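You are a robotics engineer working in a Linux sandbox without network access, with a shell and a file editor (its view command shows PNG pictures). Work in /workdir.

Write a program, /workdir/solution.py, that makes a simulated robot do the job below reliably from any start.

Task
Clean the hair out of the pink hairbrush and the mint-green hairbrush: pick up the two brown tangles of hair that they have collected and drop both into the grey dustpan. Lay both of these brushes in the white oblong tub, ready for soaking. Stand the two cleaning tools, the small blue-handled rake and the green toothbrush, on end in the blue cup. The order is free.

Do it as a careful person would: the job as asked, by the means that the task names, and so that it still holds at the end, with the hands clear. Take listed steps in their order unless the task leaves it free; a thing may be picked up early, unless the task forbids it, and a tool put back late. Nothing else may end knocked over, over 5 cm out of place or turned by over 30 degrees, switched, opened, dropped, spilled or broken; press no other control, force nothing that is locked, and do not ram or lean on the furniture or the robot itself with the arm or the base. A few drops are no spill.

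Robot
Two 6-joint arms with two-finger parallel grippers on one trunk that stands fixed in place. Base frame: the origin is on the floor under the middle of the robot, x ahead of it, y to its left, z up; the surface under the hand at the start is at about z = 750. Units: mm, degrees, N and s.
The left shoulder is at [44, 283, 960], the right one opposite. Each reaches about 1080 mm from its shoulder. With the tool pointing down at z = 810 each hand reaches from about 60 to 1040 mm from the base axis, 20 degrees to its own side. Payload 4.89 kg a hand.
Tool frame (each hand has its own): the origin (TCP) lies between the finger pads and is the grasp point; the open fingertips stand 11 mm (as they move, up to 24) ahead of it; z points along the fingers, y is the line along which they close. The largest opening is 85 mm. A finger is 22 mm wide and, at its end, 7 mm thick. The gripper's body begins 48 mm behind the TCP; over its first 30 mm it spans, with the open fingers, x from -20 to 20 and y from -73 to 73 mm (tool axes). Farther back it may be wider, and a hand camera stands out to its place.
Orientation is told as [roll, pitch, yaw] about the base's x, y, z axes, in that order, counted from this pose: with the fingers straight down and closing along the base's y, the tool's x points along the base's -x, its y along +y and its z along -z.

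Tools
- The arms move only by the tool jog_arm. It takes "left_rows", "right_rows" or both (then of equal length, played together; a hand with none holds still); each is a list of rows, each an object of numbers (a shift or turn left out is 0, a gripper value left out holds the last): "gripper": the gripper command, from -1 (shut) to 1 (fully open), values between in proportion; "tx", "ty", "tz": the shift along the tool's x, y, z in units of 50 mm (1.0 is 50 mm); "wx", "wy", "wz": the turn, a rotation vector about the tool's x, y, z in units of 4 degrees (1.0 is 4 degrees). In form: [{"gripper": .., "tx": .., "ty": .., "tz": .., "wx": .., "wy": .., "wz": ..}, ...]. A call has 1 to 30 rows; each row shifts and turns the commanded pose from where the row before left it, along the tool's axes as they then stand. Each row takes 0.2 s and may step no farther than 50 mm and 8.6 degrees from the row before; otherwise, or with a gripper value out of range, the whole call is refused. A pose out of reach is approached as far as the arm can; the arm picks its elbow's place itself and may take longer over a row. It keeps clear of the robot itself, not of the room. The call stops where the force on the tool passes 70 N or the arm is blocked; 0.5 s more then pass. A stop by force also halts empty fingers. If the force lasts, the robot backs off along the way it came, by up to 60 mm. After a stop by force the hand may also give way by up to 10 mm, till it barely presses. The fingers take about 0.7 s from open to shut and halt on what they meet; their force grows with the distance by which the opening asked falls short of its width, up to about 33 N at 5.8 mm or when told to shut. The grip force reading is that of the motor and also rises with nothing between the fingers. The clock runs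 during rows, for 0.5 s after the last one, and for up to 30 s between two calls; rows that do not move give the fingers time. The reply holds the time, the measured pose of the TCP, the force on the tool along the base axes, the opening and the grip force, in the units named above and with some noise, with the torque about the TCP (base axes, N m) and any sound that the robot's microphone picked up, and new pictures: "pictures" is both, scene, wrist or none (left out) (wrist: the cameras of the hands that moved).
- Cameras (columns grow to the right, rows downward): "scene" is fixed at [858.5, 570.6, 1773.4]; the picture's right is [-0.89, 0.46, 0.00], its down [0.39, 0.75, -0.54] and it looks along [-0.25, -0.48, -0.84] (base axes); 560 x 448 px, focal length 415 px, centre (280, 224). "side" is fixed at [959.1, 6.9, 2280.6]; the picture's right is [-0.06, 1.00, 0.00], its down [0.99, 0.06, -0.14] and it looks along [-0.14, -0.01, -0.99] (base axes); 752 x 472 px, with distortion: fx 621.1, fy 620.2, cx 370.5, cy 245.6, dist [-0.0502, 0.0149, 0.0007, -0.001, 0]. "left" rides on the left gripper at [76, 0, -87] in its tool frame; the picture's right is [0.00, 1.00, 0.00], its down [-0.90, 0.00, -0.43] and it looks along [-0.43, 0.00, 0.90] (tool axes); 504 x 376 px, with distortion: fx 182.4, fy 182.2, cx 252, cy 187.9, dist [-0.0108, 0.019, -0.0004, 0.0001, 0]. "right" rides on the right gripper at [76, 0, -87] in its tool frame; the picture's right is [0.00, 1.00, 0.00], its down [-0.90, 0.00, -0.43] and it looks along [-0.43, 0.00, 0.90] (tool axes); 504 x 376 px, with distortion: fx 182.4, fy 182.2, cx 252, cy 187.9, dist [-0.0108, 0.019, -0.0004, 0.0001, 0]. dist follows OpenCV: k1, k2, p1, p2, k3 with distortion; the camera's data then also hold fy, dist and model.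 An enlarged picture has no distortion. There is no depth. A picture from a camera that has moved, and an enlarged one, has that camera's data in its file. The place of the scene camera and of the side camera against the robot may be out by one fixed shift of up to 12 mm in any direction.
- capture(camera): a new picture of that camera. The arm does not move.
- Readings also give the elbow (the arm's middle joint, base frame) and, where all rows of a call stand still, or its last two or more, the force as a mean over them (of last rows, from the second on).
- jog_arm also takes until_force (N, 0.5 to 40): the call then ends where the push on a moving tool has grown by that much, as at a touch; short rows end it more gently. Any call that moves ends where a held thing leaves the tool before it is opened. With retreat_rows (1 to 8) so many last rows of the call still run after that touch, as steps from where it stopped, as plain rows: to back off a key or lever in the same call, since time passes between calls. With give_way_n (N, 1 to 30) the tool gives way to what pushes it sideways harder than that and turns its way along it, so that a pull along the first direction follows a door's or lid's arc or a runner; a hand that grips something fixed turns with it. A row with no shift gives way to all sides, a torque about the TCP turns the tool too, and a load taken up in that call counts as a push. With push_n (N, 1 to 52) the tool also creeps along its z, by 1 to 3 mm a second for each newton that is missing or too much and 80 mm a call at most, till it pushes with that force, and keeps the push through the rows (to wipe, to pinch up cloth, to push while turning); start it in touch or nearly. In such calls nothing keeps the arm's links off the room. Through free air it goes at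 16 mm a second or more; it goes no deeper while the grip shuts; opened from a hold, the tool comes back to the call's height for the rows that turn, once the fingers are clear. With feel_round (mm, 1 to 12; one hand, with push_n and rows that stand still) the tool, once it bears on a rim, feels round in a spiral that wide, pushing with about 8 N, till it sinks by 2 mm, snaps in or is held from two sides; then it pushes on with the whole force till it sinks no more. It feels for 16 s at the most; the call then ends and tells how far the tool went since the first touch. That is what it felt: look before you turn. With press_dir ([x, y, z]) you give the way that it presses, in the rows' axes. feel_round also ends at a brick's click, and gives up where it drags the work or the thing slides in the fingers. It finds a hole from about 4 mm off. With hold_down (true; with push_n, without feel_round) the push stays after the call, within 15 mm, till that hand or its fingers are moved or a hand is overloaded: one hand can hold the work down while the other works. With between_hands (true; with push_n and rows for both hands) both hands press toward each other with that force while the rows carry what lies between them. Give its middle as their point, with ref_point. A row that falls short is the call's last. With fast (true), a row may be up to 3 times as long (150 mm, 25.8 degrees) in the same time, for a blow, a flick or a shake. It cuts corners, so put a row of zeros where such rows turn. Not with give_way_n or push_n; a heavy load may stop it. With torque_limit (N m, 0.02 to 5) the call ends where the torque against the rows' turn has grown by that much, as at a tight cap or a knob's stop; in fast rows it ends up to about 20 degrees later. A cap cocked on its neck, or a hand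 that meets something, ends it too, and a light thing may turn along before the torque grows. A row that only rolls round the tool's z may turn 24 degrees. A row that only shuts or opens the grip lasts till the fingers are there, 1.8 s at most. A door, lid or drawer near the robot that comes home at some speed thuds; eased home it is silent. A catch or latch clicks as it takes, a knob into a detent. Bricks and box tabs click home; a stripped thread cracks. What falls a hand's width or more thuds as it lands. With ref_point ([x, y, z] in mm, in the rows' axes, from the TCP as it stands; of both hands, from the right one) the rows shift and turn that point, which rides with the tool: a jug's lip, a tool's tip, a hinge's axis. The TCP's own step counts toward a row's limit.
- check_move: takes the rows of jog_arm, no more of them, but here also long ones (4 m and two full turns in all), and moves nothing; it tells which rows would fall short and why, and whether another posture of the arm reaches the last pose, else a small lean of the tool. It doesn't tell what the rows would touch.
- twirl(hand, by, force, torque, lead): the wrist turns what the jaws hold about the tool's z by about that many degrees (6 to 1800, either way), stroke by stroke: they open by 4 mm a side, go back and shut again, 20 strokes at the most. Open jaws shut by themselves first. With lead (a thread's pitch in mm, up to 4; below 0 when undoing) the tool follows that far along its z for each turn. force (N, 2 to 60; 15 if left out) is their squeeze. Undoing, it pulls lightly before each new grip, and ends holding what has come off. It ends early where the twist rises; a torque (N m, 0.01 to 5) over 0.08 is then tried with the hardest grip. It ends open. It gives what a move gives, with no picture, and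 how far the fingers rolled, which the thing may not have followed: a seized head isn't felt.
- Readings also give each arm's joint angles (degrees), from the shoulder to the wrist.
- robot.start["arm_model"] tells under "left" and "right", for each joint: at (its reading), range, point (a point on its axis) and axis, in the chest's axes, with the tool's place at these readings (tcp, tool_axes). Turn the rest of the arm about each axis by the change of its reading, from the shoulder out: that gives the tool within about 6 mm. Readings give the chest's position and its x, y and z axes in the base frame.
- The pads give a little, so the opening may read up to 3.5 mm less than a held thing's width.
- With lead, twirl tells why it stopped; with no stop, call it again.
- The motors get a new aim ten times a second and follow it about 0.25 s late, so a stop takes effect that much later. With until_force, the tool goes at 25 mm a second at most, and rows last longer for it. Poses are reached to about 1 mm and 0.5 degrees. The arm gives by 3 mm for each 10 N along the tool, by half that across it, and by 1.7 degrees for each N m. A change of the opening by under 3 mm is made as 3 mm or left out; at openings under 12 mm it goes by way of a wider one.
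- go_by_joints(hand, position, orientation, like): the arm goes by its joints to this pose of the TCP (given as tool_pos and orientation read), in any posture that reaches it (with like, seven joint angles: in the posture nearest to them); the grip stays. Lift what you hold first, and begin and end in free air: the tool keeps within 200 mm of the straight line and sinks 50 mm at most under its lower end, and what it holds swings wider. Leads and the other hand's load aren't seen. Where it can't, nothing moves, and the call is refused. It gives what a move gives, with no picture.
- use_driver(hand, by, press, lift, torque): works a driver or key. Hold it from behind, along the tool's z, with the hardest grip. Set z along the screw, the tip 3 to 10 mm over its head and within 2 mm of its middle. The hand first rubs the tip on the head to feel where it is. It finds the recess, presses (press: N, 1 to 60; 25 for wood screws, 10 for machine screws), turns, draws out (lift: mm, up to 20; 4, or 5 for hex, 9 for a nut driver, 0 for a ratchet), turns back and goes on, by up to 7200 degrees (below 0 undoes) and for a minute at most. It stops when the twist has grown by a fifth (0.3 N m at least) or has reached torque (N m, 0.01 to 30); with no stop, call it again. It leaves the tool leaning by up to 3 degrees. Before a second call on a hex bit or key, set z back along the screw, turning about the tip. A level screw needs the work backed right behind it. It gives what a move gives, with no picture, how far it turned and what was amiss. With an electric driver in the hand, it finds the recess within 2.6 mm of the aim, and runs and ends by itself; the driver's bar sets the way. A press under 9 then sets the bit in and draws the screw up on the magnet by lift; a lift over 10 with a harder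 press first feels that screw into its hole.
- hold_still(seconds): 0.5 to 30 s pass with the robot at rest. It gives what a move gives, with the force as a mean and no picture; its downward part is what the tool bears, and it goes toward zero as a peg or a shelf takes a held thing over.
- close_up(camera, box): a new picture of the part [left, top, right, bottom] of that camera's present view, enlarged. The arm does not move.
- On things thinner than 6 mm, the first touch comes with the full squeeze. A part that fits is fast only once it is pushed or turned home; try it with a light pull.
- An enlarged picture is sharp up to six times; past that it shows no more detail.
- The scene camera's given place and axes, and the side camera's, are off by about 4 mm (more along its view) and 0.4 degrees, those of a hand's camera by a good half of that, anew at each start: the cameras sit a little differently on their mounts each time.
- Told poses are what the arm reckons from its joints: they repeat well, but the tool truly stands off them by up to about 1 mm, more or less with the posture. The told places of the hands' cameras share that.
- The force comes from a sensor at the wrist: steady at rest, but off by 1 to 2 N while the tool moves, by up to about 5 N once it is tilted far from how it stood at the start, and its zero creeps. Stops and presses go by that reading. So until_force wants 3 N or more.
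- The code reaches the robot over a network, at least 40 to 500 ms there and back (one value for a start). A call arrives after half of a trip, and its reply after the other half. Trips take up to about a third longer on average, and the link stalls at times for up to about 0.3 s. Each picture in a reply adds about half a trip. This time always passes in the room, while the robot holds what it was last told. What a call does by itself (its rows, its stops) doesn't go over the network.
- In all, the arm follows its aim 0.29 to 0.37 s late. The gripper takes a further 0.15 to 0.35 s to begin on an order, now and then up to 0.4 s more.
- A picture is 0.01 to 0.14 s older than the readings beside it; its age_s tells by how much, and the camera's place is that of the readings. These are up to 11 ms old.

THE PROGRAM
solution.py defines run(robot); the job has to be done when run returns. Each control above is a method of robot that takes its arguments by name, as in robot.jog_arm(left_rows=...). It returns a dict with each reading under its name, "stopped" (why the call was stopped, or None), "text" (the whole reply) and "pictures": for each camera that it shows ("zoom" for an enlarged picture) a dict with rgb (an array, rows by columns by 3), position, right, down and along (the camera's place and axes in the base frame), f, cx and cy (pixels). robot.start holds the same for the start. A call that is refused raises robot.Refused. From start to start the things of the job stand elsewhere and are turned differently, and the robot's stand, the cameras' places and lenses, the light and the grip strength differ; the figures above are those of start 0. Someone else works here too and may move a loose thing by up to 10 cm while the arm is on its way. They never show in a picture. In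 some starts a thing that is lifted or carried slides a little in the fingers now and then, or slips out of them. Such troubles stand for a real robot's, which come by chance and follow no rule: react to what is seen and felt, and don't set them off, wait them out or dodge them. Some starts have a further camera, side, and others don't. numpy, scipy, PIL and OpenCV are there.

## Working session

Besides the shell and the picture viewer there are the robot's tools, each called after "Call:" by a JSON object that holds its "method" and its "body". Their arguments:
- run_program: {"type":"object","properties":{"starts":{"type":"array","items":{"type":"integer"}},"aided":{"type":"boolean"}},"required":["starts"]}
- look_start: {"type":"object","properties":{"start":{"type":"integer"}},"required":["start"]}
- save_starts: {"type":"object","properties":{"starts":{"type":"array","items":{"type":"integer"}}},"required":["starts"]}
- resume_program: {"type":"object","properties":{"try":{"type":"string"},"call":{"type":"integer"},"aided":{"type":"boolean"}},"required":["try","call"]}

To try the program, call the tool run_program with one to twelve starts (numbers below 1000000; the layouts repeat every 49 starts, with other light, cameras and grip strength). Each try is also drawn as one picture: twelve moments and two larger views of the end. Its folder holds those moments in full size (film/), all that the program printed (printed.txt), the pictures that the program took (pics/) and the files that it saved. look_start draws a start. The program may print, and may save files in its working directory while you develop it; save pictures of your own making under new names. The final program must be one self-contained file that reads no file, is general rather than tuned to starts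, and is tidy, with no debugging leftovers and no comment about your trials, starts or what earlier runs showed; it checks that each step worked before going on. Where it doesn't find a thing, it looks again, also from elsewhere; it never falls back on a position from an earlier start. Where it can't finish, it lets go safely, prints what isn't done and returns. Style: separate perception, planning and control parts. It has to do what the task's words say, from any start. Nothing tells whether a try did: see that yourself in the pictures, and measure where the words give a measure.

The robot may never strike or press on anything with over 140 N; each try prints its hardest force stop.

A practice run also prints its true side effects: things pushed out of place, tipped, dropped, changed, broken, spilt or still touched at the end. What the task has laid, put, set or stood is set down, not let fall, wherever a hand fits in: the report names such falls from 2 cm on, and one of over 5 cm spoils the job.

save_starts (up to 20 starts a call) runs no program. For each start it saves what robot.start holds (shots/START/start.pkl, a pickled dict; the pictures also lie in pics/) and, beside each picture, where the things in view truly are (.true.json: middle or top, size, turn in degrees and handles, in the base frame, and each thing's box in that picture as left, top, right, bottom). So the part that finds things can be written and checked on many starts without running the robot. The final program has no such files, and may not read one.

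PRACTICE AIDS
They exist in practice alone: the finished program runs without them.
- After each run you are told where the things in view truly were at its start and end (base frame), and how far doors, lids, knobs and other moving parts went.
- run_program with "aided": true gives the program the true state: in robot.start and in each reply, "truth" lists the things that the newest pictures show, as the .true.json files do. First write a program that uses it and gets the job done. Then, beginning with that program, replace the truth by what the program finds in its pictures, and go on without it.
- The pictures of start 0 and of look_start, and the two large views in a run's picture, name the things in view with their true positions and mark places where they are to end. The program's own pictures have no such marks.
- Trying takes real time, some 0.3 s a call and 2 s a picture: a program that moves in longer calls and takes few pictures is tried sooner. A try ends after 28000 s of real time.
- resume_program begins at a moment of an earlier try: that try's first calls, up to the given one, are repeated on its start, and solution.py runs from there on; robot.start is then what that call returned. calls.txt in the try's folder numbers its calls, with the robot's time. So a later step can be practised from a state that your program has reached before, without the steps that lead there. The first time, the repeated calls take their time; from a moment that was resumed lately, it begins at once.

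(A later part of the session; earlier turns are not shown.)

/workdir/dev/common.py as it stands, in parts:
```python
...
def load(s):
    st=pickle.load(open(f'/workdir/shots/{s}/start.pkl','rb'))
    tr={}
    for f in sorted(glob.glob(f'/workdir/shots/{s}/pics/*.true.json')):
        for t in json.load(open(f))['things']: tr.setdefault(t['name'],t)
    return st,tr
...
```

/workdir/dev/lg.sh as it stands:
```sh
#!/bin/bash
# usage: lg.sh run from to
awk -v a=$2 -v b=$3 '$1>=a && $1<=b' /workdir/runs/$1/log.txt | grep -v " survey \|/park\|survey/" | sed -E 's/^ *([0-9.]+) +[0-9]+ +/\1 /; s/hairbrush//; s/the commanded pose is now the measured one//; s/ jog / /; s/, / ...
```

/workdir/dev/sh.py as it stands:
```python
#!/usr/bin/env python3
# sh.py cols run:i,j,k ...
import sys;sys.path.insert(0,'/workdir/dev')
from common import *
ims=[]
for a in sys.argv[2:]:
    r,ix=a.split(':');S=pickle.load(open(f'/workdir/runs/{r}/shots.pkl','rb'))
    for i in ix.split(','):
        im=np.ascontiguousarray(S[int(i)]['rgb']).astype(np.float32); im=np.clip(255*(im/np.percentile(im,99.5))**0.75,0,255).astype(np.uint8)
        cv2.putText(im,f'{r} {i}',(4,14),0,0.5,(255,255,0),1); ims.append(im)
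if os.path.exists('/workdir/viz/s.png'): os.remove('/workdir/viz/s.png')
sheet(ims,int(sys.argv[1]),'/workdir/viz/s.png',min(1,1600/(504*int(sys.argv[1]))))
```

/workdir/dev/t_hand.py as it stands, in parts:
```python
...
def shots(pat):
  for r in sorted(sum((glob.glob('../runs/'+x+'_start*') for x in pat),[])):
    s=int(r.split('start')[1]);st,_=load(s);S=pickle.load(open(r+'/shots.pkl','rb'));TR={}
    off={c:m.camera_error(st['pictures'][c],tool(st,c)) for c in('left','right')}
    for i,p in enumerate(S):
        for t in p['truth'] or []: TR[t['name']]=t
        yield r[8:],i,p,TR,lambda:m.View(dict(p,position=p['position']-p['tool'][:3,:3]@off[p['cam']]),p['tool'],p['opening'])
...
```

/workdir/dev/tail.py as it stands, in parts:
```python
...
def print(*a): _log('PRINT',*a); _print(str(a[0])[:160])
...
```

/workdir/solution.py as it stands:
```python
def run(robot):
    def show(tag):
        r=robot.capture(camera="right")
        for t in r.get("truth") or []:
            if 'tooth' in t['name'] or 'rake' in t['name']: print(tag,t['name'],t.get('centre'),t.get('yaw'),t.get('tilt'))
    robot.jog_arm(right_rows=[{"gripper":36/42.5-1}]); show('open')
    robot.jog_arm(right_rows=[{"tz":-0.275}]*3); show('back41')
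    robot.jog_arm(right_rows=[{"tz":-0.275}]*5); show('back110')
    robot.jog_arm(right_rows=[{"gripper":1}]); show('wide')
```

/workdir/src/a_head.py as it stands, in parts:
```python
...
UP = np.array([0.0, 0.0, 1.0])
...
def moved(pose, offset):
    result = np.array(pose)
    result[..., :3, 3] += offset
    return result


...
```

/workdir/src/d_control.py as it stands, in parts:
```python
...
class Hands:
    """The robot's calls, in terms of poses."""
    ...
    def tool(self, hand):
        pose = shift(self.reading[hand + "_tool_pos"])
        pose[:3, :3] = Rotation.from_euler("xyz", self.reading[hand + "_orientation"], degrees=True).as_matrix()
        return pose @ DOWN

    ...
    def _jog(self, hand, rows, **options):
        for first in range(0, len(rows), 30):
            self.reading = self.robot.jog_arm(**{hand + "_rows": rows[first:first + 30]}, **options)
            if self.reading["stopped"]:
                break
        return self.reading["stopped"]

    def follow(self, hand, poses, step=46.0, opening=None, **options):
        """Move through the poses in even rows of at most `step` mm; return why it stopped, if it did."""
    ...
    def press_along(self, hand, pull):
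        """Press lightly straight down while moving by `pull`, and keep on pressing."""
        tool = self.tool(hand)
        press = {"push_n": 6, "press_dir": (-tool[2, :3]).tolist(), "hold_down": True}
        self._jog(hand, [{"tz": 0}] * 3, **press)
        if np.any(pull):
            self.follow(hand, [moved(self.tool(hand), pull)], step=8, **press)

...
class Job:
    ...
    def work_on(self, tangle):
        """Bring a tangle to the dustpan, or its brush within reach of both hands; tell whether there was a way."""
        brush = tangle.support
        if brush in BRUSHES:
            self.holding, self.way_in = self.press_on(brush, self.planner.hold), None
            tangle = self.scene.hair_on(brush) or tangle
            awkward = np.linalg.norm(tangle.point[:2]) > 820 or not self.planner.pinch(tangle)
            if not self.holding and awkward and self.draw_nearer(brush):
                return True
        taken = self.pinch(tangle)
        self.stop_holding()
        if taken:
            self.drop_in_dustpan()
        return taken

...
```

View /workdir/viz/s.png

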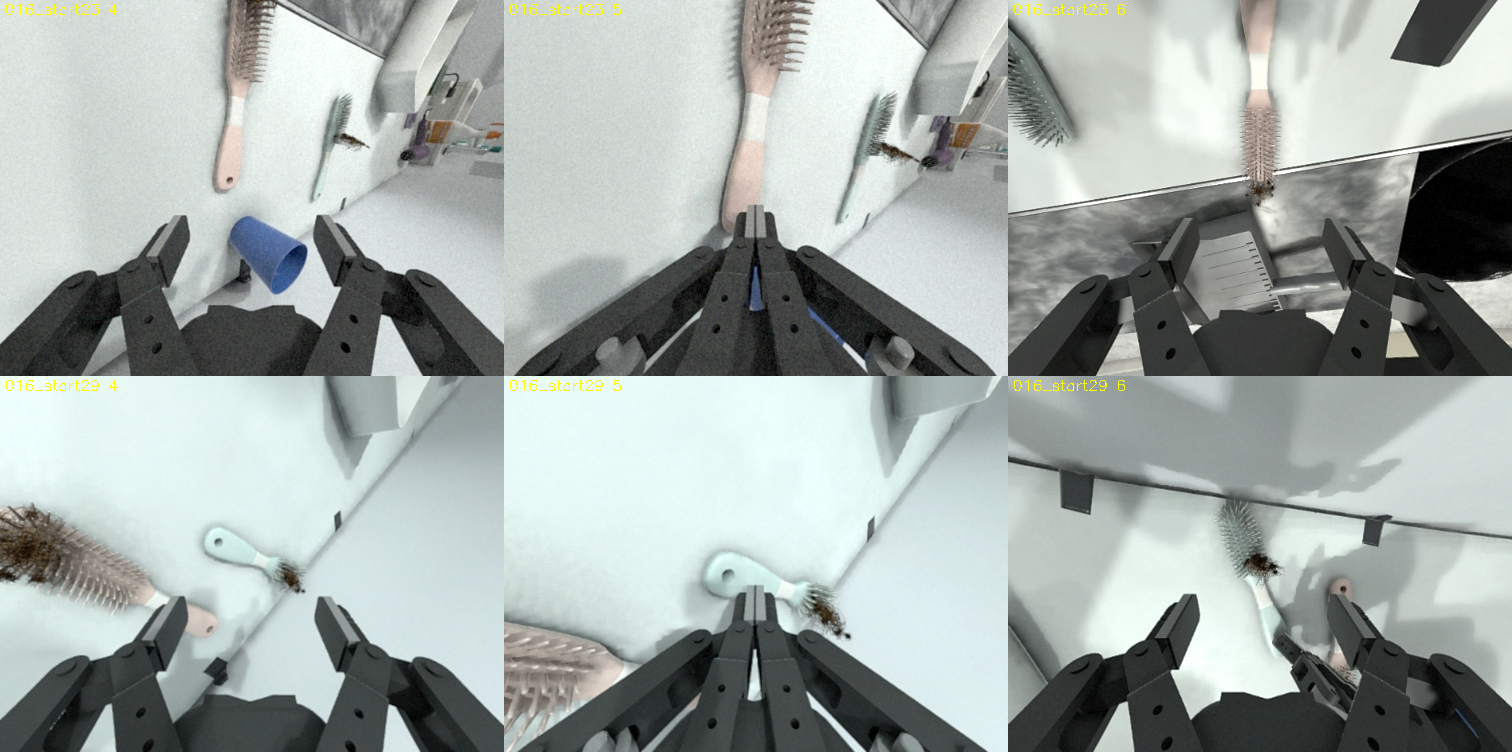

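```bash
cd /workdir/runs && for r in 00[5-9]_* 01[0-5]_*; do [ -f $r/log.txt ] && awk -v r=$r '/jog/{j=$0} /TRUTH (pink|mint)/{ if (j ~ /pinch|dustpan/) { match($0,/\(\[[^]]*\]/); split(substr($0,RSTART+2,RLENGTH-3),a,", "); if (a[3]>775 && !seen[$4]++) print r,$1,$4,a[3],$NF } }' $r/log.txt; done; echo; for r in 012_* 013_*; do echo $r $(grep -c "pinch/feel" $r/log.txt) $(grep PRINT $r/log.txt | sed 's/.*PRINT//' | sort | uniq -c | tr -s ' ' | cut -c1-60| paste -sd';'); done
```

```text
007_start1 35.5 mint 810.0 26)
007_start2 66.1 mint 813.0 28)
007_start4 64.5 mint 812.0 28)
007_start8 109.7 mint 812.0 28)
012_start5 62.3 pink 812.0 29)
013_start0 33.3 mint 856.0 3)
013_start1 35.5 mint 856.0 9)

012_start0 0 1 Not done: hair tangle, mint hairbrush, pink hairbrush, ra; 3 hair tangle: no way to pinch the tangle; 1 hair tangle: there is no hair in the fingers
012_start1 0 1 Not done: pink hairbrush, rake, toothbrush; 2 hair tangle: there is no hair in the fingers; 1 letting go: it is not in the fingers; 1 mint hairbrush: stopped in row 6 (left hand): the held th; 1 pink hairbrush: the tub is no longer where it was
012_start2 0 1 Not done: hair tangle, mint hairbrush, pink hairbrush, ra; 3 hair tangle: no way to pinch the tangle; 1 hair tangle: the brush came up with the hair
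012_start3 0 1 The job is done.; 1 pink hairbrush: the tub is no longer where it was
012_start4 0 1 Not done: rake, toothbrush; 4 rake: the way to grasp the rake keeps changing
012_start5 0 1 The job is done.; 3 rake: no way to grasp the rake; 1 toothbrush: it is not seen in the cup
012_start6 0 1 The job is done.
012_start7 0 1 Not done: hair tangle, mint hairbrush, pink hairbrush, ra; 2 hair tangle: no way to pinch the tangle; 1 hair tangle: stopped in row 3 (right hand): the held thin; 1 hair tangle: there is no hair in the fingers
013_start0 3 1 The job is done.; 1 hair tangle: the brush came up with the hair
013_start1 3 1 Not done: hair tangle, pink hairbrush; 5 hair tangle: no way to the pink hairbrush; 1 hair tangle: the brush came up with the hair; 1 hair tangle: the fingers met more than hair; 2 rake: the cup has moved; 1 toothbrush: the toothbrush is no longer where it was
013_start10 2 1 Not done: toothbrush; 1 hair tangle: there is no room to pinch it; 2 toothbrush: it is not in the fingers; 1 toothbrush: it is not seen in the cup; 4 toothbrush: the toothbrush was not found
013_start2 2 1 Not done: toothbrush; 1 toothbrush: it is not seen in the cup; 6 toothbrush: the toothbrush was not found
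013_start20 2 1 The job is done.; 1 toothbrush: the cup has moved
013_start4 2 1 Not done: toothbrush; 7 survey: the arm fell short; 1 toothbrush: no free path; 6 toothbrush: the toothbrush was not found
013_start7 2 1 The job is done.; 1 toothbrush: it is not in the fingers
013_start8 6 1 The job is done.; 4 hair tangle: it stayed behind
```

```bash
cd /workdir && cat src/a_head.py src/b_perception.py src/c_planning.py src/d_control.py > solution.py && cat >> solution.py <<'EOF'

def run(robot):
    H=Hands.__new__(Hands); H.robot=robot; H.reading=robot.start
    def show(tag):
        o=[]
        for i in range(10):
            H._jog('left',[{"tz":0}]); o.append((H.reading['right_tool_pos'][2],H.reading['right_wrist_force'][2]))
        print(tag,o)
        for t in robot.capture(camera="scene").get("truth") or []:
            if 'pink' in t['name'] or 'round' in t['name']: print(tag,t['name'],t.get('centre'),t.get('yaw'),t.get('tilt'))
    show('touch')
    H.follow('right',[moved(H.tool('right'),-1.5*UP)],step=0.5); show('preload')
    H.press_along('right',np.zeros(3)); show('hold_down')
EOF
```

```text
(no output)
```

Call:
{"method": "resume_program", "body": {"try": "016_start23", "call": 14, "aided": true}}

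```text
start 23: the program ran to its end; ended at 64 s after 35 calls; force stops 0; side effects: pink brush is still touched; picture: runs/018_start23/film.png
truly, at the start (base frame, mm): round hair tangle middle [755.0, -81.0, 781.0]; dustpan middle [562.0, -23.0, 782.0], turned 97.0 degrees; long hair tangle middle [906.0, 150.0, 794.0]; pink hairbrush middle [846.0, -95.0, 764.0], turned 171.0 degrees; soaking tub top [711.0, 431.0, 753.0], turned 149.0 degrees; mint hairbrush middle [937.0, 140.0, 764.0], turned 173.0 degrees; brush-cleaning rake middle [443.0, 360.0, 757.0], turned -89.0 degrees; plastic cup middle [1044.0, -78.0, 800.0], turned 89.0 degrees; old toothbrush middle [517.0, 317.0, 758.0], turned 97.0 degrees; soaking tub middle [711.0, 431.0, 787.0], turned 149.0 degrees
truly, at the end (base frame, mm): round hair tangle middle [720.0, -72.0, 755.0]; dustpan middle [562.0, -23.0, 782.0], turned 97.0 degrees; long hair tangle middle [906.0, 150.0, 794.0]; pink hairbrush middle [846.0, -94.0, 764.0], turned 171.0 degrees; soaking tub top [711.0, 431.0, 753.0], turned 149.0 degrees; mint hairbrush middle [937.0, 140.0, 764.0], turned 173.0 degrees; brush-cleaning rake middle [443.0, 360.0, 757.0], turned -89.0 degrees; plastic cup middle [1044.0, -78.0, 800.0], turned 89.0 degrees; old toothbrush middle [517.0, 317.0, 758.0], turned 97.0 degrees; top right table drawer middle [606.0, -44.0, 619.0], slid to 0.0 (shut 0.0, open 344.0)
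truly, parts that move: top right table drawer slides from 0 (shut) to 344 (open) mm: 0 at the start, 0 to 0 on the way, 0 at the end
touch [(784.9, 2.7), (785.0, 2.7), (785.0, 2.8), (785.0, 2.6), (785.0, 2.9), (785.0, 2.8), (785.0, 2.8), (785.0, 2.9), (785.0, 2.7), (785.0, 2.6)]
touch round hair tangle [720.0, -72.0, 755.0] None None
touch pink hairbrush [846.0, -93.0, 764.0] 171.0 0
preload [(784.8, 5.3), (784.8, 5.5), (784.8, 5.4), (784.8, 5.5), (784.8, 5.5), (784.8, 5.4), (784.8, 5.5), (784.8, 5.6), (784.8, 5.3), (784.8, 5.6)]
preload round hair tangle [720.0, -72.0, 755.0] None None
preload pink hairbrush [846.0, -94.0, 764.0] 171.0 1
hold_down [(784.8, 5.5), (784.8, 5.6), (784.8, 5.6), (784.8, 5.4), (784.8, 5.6), (784.8, 5.5), (784.8, 5.5), (784.8, 5.5), (784.8, 5.7), (784.8, 5.7)]
hold_down round hair tangle [720.0, -72.0, 755.0] None None
hold_down pink hairbrush [846.0, -94.0, 764.0] 171.0 1
```

```bash
cd /workdir/dev && python3 sh.py 3 016_start29:7,8 016_start19:7,29 016_start15:7 016_start10:7; python3 - <<'EOF'
import pickle
S=pickle.load(open('/workdir/runs/016_start29/shots.pkl','rb'))
for i in (6,7,8):
    for t in S[i]['truth']:
        if 'tangle' in t['name'] or 'mint' in t['name']: print(i,{k:v for k,v in t.items() if k!='box'})
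EOF
```

```text
6 {'name': 'round hair tangle', 'centre': [746.0, -191.0, 781.0], 'corners': [[765.0, -195.0, 783.0], [748.0, -170.0, 778.0], [730.0, -194.0, 780.0], [749.0, -207.0, 778.0]], 'top_z': 787.0}
6 {'name': 'long hair tangle', 'centre': [964.0, -38.0, 794.0], 'corners': [[973.0, -45.0, 790.0], [966.0, -27.0, 770.0], [954.0, -30.0, 786.0], [967.0, -53.0, 810.0]], 'top_z': 817.0}
6 {'name': 'mint hairbrush', 'centre': [932.0, -46.0, 764.0], 'size': [224.0, 48.0, 29.0], 'yaw': 26.0, 'tilt': 0, 'foot_top_z': [750.0, 779.0]}
7 {'name': 'round hair tangle', 'centre': [746.0, -191.0, 781.0], 'corners': [[765.0, -195.0, 783.0], [748.0, -170.0, 778.0], [730.0, -194.0, 780.0], [749.0, -207.0, 778.0]], 'top_z': 787.0}
7 {'name': 'long hair tangle', 'centre': [964.0, -38.0, 794.0], 'corners': [[973.0, -45.0, 790.0], [966.0, -27.0, 770.0], [954.0, -30.0, 786.0], [967.0, -53.0, 810.0]], 'top_z': 817.0}
7 {'name': 'mint hairbrush', 'centre': [932.0, -46.0, 764.0], 'size': [224.0, 48.0, 29.0], 'yaw': 26.0, 'tilt': 0, 'foot_top_z': [750.0, 779.0]}
8 {'name': 'round hair tangle', 'centre': [746.0, -191.0, 781.0], 'corners': [[765.0, -195.0, 783.0], [748.0, -170.0, 778.0], [730.0, -194.0, 780.0], [749.0, -207.0, 778.0]], 'top_z': 787.0}
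8 {'name': 'long hair tangle', 'centre': [969.0, -53.0, 793.0], 'corners': [[976.0, -64.0, 794.0], [973.0, -42.0, 770.0], [961.0, -44.0, 785.0], [969.0, -70.0, 808.0]], 'top_z': 816.0}
8 {'name': 'mint hairbrush', 'centre': [936.0, -57.0, 764.0], 'size': [224.0, 48.0, 29.0], 'yaw': 19.0, 'tilt': 0, 'foot_top_z': [750.0, 779.0]}
```

View /workdir/viz/s.png

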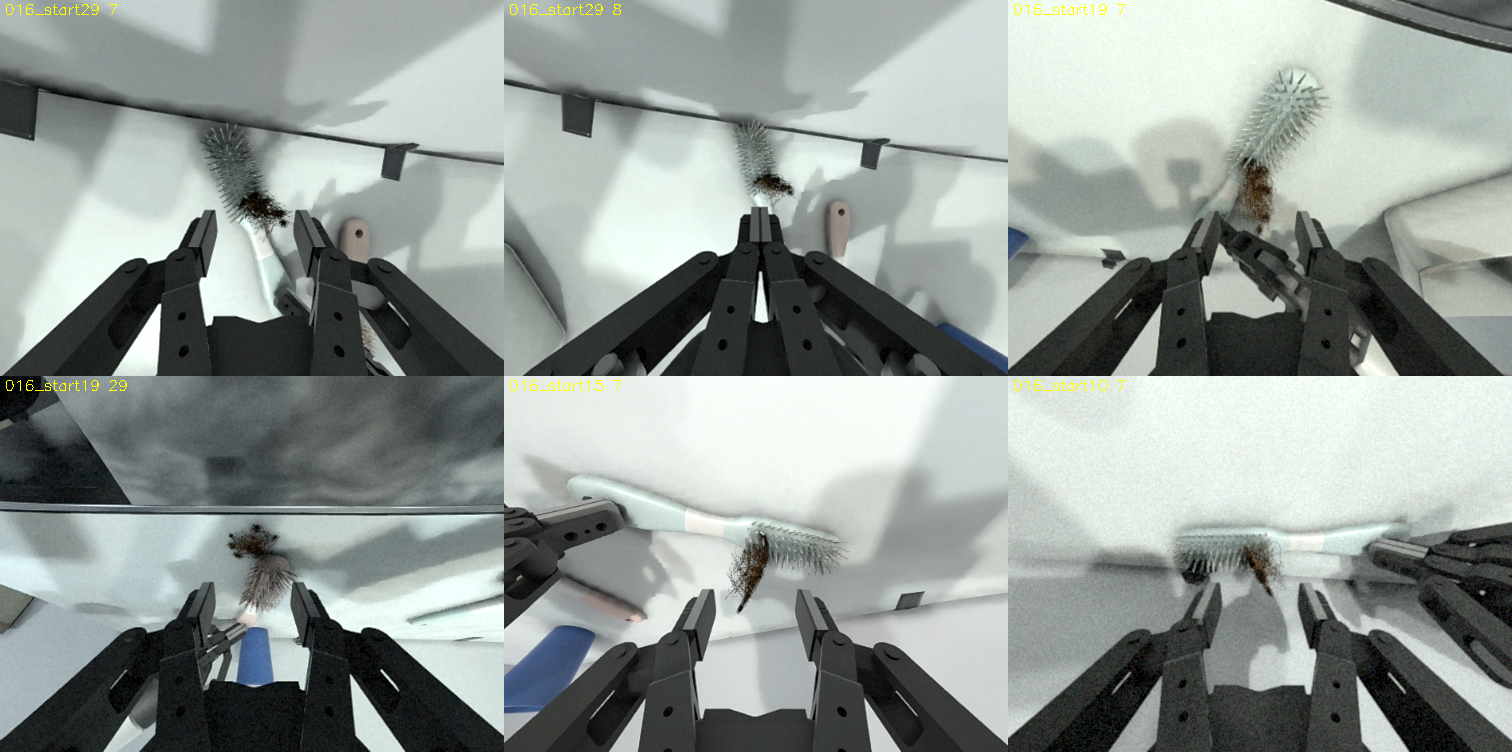

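```bash
cd /workdir/dev && grep -A2 "drop_in_dustpan" ../runs/016_start15/log.txt | grep -v "capture\|^--" | sed -E 's/^ *([0-9.]+) +[0-9]+ +/\1 /; s/hairbrush//g; s/, / /g; s/drop_in_dustpan//' | cut -c1-150; ./lg.sh 016_start13 437 540 150 | grep -v "capture\|close_up\|locate \(tub\|dust\|mint\|pink\)" | tail -36; grep -B8 "standing.*toothbrush" ../runs/016_start13/log.txt | grep close_up
```

```text
50.2 #25 jog r 18 /home_in/park [398.8 -638.8 1171.0] [0 0 0] w 84.8 F [-0.3 0.9 -0.3] 
54.6 #26 jog l 8 /home_in [674.7 -74.2 938.8] [0 0 -30] w 0.4 F [0.1 0.6 0.0] 
57.2 TRUTH long hair tangle ([681.0 -78.0 926.0] None None)
57.2 locate dustpan [ 627. -113.  750.] 84 score 0.96 err -0.5 -0.7 -0.3
57.2 #28 jog l 4 /home_in/hover [676.4 -72.4 867.9] [0 0 -30] w 0.4 F [-0.3 0.1 -0.1] 
60.2 TRUTH long hair tangle ([682.0 -77.0 855.0] None None)
60.2 #30 jog l 15 /feel [676.3 -72.5 797.3] [0 0 -30] w 0.4 F [-0.4 -0.7 -0.7] 
65.0 #31 jog l 1  [676.3 -72.5 797.2] [0 0 -30] w 54.4 F [-0.5 -0.7 -0.5] 
66.8 #32 jog l 10 /withdraw [675.5 -73.3 937.0] [0 0 -30] w 54.4 F [-0.4 -0.2 -0.8] 
69.6 TRUTH long hair tangle ([688.0 -77.0 759.0] None None)
69.6 tangles [([689 -77 760] 'dustpan')] true [[865 -175 781] [688 -77 759]]
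186.9 #86 jog r 8 /home_in [676.6 -77.0 937.5] [0 0 15] w 0.8 F [0.5 0.9 -0.4] 
189.6 TRUTH round hair tangle ([674.0 -77.0 922.0] None None)
189.6 locate dustpan [ 628. -114.  750.] 84 score 0.99 err -1.8 -1.7 -0.3
189.6 #88 jog r 4 /home_in/hover [677.4 -74.2 867.3] [0 0 15] w 0.8 F [-0.3 1.0 0.0] 
192.2 TRUTH round hair tangle ([674.0 -75.0 852.0] None None)
192.2 #90 jog r 15 /feel [677.1 -74.0 797.0] [0 0 15] w 0.8 F [0.8 0.9 -0.4] 
197.0 #91 jog r 1  [677.1 -73.9 796.9] [0 0 15] w 53.5 F [0.8 0.8 -0.5] 
198.8 #92 jog r 10 /withdraw [677.4 -74.9 937.4] [0 0 15] w 53.5 F [0.1 1.0 -0.6] 
201.6 TRUTH round hair tangle ([660.0 -82.0 762.0] None None)
201.6 tangles [([681 -79 760] 'dustpan')] true [[660 -82 762] [689 -76 759]]
488.2 #248 r 7 pick_up/withdraw [857.0 -319.1 878.0] [0 -20 54] w 9.9 F [-0.2 1.1 -0.6] 
490.3 #249 r 17 put_down [762.5 31.0 871.4] [0 -20 -60] w 9.9 F [-0.4 0.0 -0.4] 
494.7 TRUTH brush-cleaning rake ([946.0 -246.0 808.0] 2.0 113)
494.7 TRUTH plastic cup ([954.0 -246.0 800.0] 177.0 0)
494.7 TRUTH old toothbrush ([774.0 19.0 853.0] -58.0 83)
494.7 #251 r 3 put_down/hover [769.1 19.0 818.7] [0 -20 -60] w 9.9 F [0.1 0.1 0.1] 
496.5 TRUTH old toothbrush ([781.0 6.0 800.0] -58.0 83)
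496.5 #253 r 9 put_down/feel [768.3 19.8 778.7] [0 -20 -60] w 9.9 F [-0.2 0.6 -0.2] 
499.5 #254 r 1 put_down [768.4 19.9 778.6] [0 -20 -60] w 39.4 F [-0.2 0.6 -0.2] 
501.1 #255 r 7 put_down/withdraw [762.5 30.1 871.6] [0 -20 -60] w 39.4 F [-0.1 0.0 -0.7] 
503.2 #256 r 1 put_down [762.5 30.1 871.6] [0 -20 -60] w 84.7 F [0.0 0.1 -0.7] 
504.7 TRUTH old toothbrush ([780.0 7.0 757.0] -58.0 84)
504.7 locate toothbrush [782.   4. 750.] 123 score 0.71 err -4.2 -0.3 0.5
504.7 #258 r 7 pick_up [803.1 -30.4 877.7] [0 28 -58] w 84.7 F [0.4 0.5 0.6] 
507.6 locate toothbrush [779.   8. 750.] 123 score 0.71 err 1.4 -0.1 1.5
507.6 #260 r 5 pick_up/hover [787.5 -4.1 800.9] [0 28 -57] w 31.6 F [0.3 0.4 0.6] 
510.1 #262 r 6 pick_up/feel [787.7 -3.8 775.9] [0 28 -57] w 31.6 F [0.2 0.5 0.7] 
512.8 #263 r 1 pick_up [787.5 -4.0 776.6] [0 28 -56] w 8.8 F [-0.3 -0.6 2.8] 
514.4 #264 r 7 pick_up/withdraw [801.5 -24.8 876.2] [0 28 -57] w 8.8 F [0.2 0.3 0.3] 
516.5 #265 r 11 put_down [892.7 -279.8 1031.2] [-1 -40 -10] w 8.8 F [-0.9 0.8 0.4] 
519.5 TRUTH old toothbrush ([905.0 -278.0 1012.0] -7.0 88)
519.5 locate cup [ 955. -245.  750.] 2 score 0.99 err 0.6 0.6 0.0
519.5 #267 r 4 put_down/hover [945.6 -243.0 1013.7] [0 -62 -9] w 8.8 F [-1.5 1.1 0.5] 
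521.6 TRUTH old toothbrush ([965.0 -242.0 1000.0] 53.0 91)
521.6 #269 r 29 put_down/feel [945.3 -243.1 877.6] [-1 -62 -10] w 8.8 F [-1.5 0.7 0.5] 
528.7 TRUTH brush-cleaning rake ([943.0 -247.0 808.0] 1.0 111)
528.7 TRUTH old toothbrush ([964.0 -242.0 864.0] 73.0 91)
528.7 #271 r 1 put_down/leave_in_cup [945.2 -243.2 877.8] [-1 -62 -10] w 36.4 F [-1.3 0.9 0.6] 
530.7 #272 r 8 put_down/leave_in_cup/withdraw [849.6 -225.8 929.9] [-1 -62 -10] w 36.4 F [-0.9 1.1 0.4] 
533.0 #273 r 7 put_down/leave_in_cup/look_into_cup [947.8 -246.3 1070.8] [0 -20 11] w 85.3 F [0.1 0.5 0.3] 
535.2 TRUTH brush-cleaning rake ([943.0 -250.0 808.0] 3.0 112)
535.2 TRUTH old toothbrush ([987.0 -135.0 758.0] -154.0 6)
535.2 #276 r 3 put_down/leave_in_cup/look_into_cup [888.1 -177.5 1054.4] [0 -20 11] w 85.3 F [0.4 0.6 0.2] 
537.1 #279 r 4 put_down/leave_in_cup/look_into_cup [918.2 -334.5 1054.5] [0 -20 11] w 85.3 F [-0.7 1.0 -0.1] 
539.3 locate cup [ 953. -247.  750.] 4 score 1.00 err -0.3 0.6 -0.0
539.3 standing {'rake': 4 'toothbrush': -71}
 535.2 1356 #275 close_up right put_down/leave_in_cup/look_into_cup shot 113
 537.1 1360 #278 close_up right put_down/leave_in_cup/look_into_cup shot 115
 539.3 1365 #281 close_up right put_down/leave_in_cup/look_into_cup shot 117
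```

```bash
cd /workdir/dev && ./lg.sh 016_start13 465 495 150 | grep -v "close_up"; cat t_cup.py; python3 sh.py 3 016_start13:113,115,117,102,103,104
```

```text
471.4 locate toothbrush [ 876. -287.  750.] -120 score 0.69 err -1.7 4.2 0.7
471.4 propped toothbrush [ 878. -289.  746.] -126 pitch -8 score 0.71 err -0.5 6.8 -4.7
471.4 #242 r 7 pick_up [856.0 -321.0 879.0] [0 -20 60] w 85.3 F [-0.4 0.3 0.6] 
481.7 #243 capture right pick_up shot 102
481.7 locate toothbrush [ 881. -286.  750.] -125 score 0.66 err -4.8 7.1 -4.4
481.7 #244 r 5 pick_up/hover [867.6 -303.5 801.1] [0 -20 54] w 35.4 F [-0.4 0.4 0.5] 
484.1 #245 capture right pick_up shot 103
484.1 #246 r 6 pick_up/feel [867.8 -304.0 775.8] [0 -20 54] w 35.4 F [0.0 0.7 0.9] 
486.6 #247 r 1 pick_up [867.9 -304.0 776.6] [0 -20 55] w 9.9 F [-0.4 0.8 2.5] 
488.2 #248 r 7 pick_up/withdraw [857.0 -319.1 878.0] [0 -20 54] w 9.9 F [-0.2 1.1 -0.6] 
490.3 #249 r 17 put_down [762.5 31.0 871.4] [0 -20 -60] w 9.9 F [-0.4 0.0 -0.4] 
494.7 #250 capture right put_down shot 104
494.7 TRUTH brush-cleaning rake ([946.0 -246.0 808.0] 2.0 113)
494.7 TRUTH plastic cup ([954.0 -246.0 800.0] 177.0 0)
494.7 TRUTH old toothbrush ([774.0 19.0 853.0] -58.0 83)
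494.7 #251 r 3 put_down/hover [769.1 19.0 818.7] [0 -20 -60] w 9.9 F [0.1 0.1 0.1] 
from t_hand import *
import sys
last=None
for r,i,p,TR,V in shots(sys.argv[1:]):
    if ('look_into_cup' in p['tag'] or 'leave_in_cup' in p['tag']) and p['f']>250 and 'cup' in p['poses']:
        if r in('013_start2','013_start10','013_start1') and i>150: continue
        v=V();rim=m.spot(p['poses']['cup'],0,0,100)
        rgb=cv2.GaussianBlur(p['rgb'].astype(np.float32),(0,0),1.0);seen=v.maps['seen']>0
        lit=rgb[seen&(rgb[...,1]>=np.percentile(rgb[...,1][seen],35))]+1
        lv=np.log(rgb/np.median(lit/lit[:,1:2],axis=0)+4);red,blue=lv[...,0]-lv[...,1],lv[...,2]-lv[...,1]
        rel=rgb[...,1]/np.median(lit[:,1])
        mouth=np.linalg.norm(v.on_level(v.rays,rim[2])-rim,axis=2)<29
        k=((rim-v.position)@v.axes[2])**2/np.prod(v.focal)
        w=[int(k*(mouth&(rel>t)&(abs(red)<.15)&(abs(blue)<.15)).sum()) for t in(0.2,0.35,0.5)]
        near=v.miss(v.rays,rim)<52
        a=[int(k*(near*v.maps[c]*(v.maps[c]>.5)).sum()) for c in('green','steel')]
        st=[n[:4] for n in('rake','toothbrush') if TR[NAMES[n]]['centre'][2]>790]
        print(r,i,st,'white',w,'green,steel',a,'lit',int(np.median(lit[:,1])))
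```

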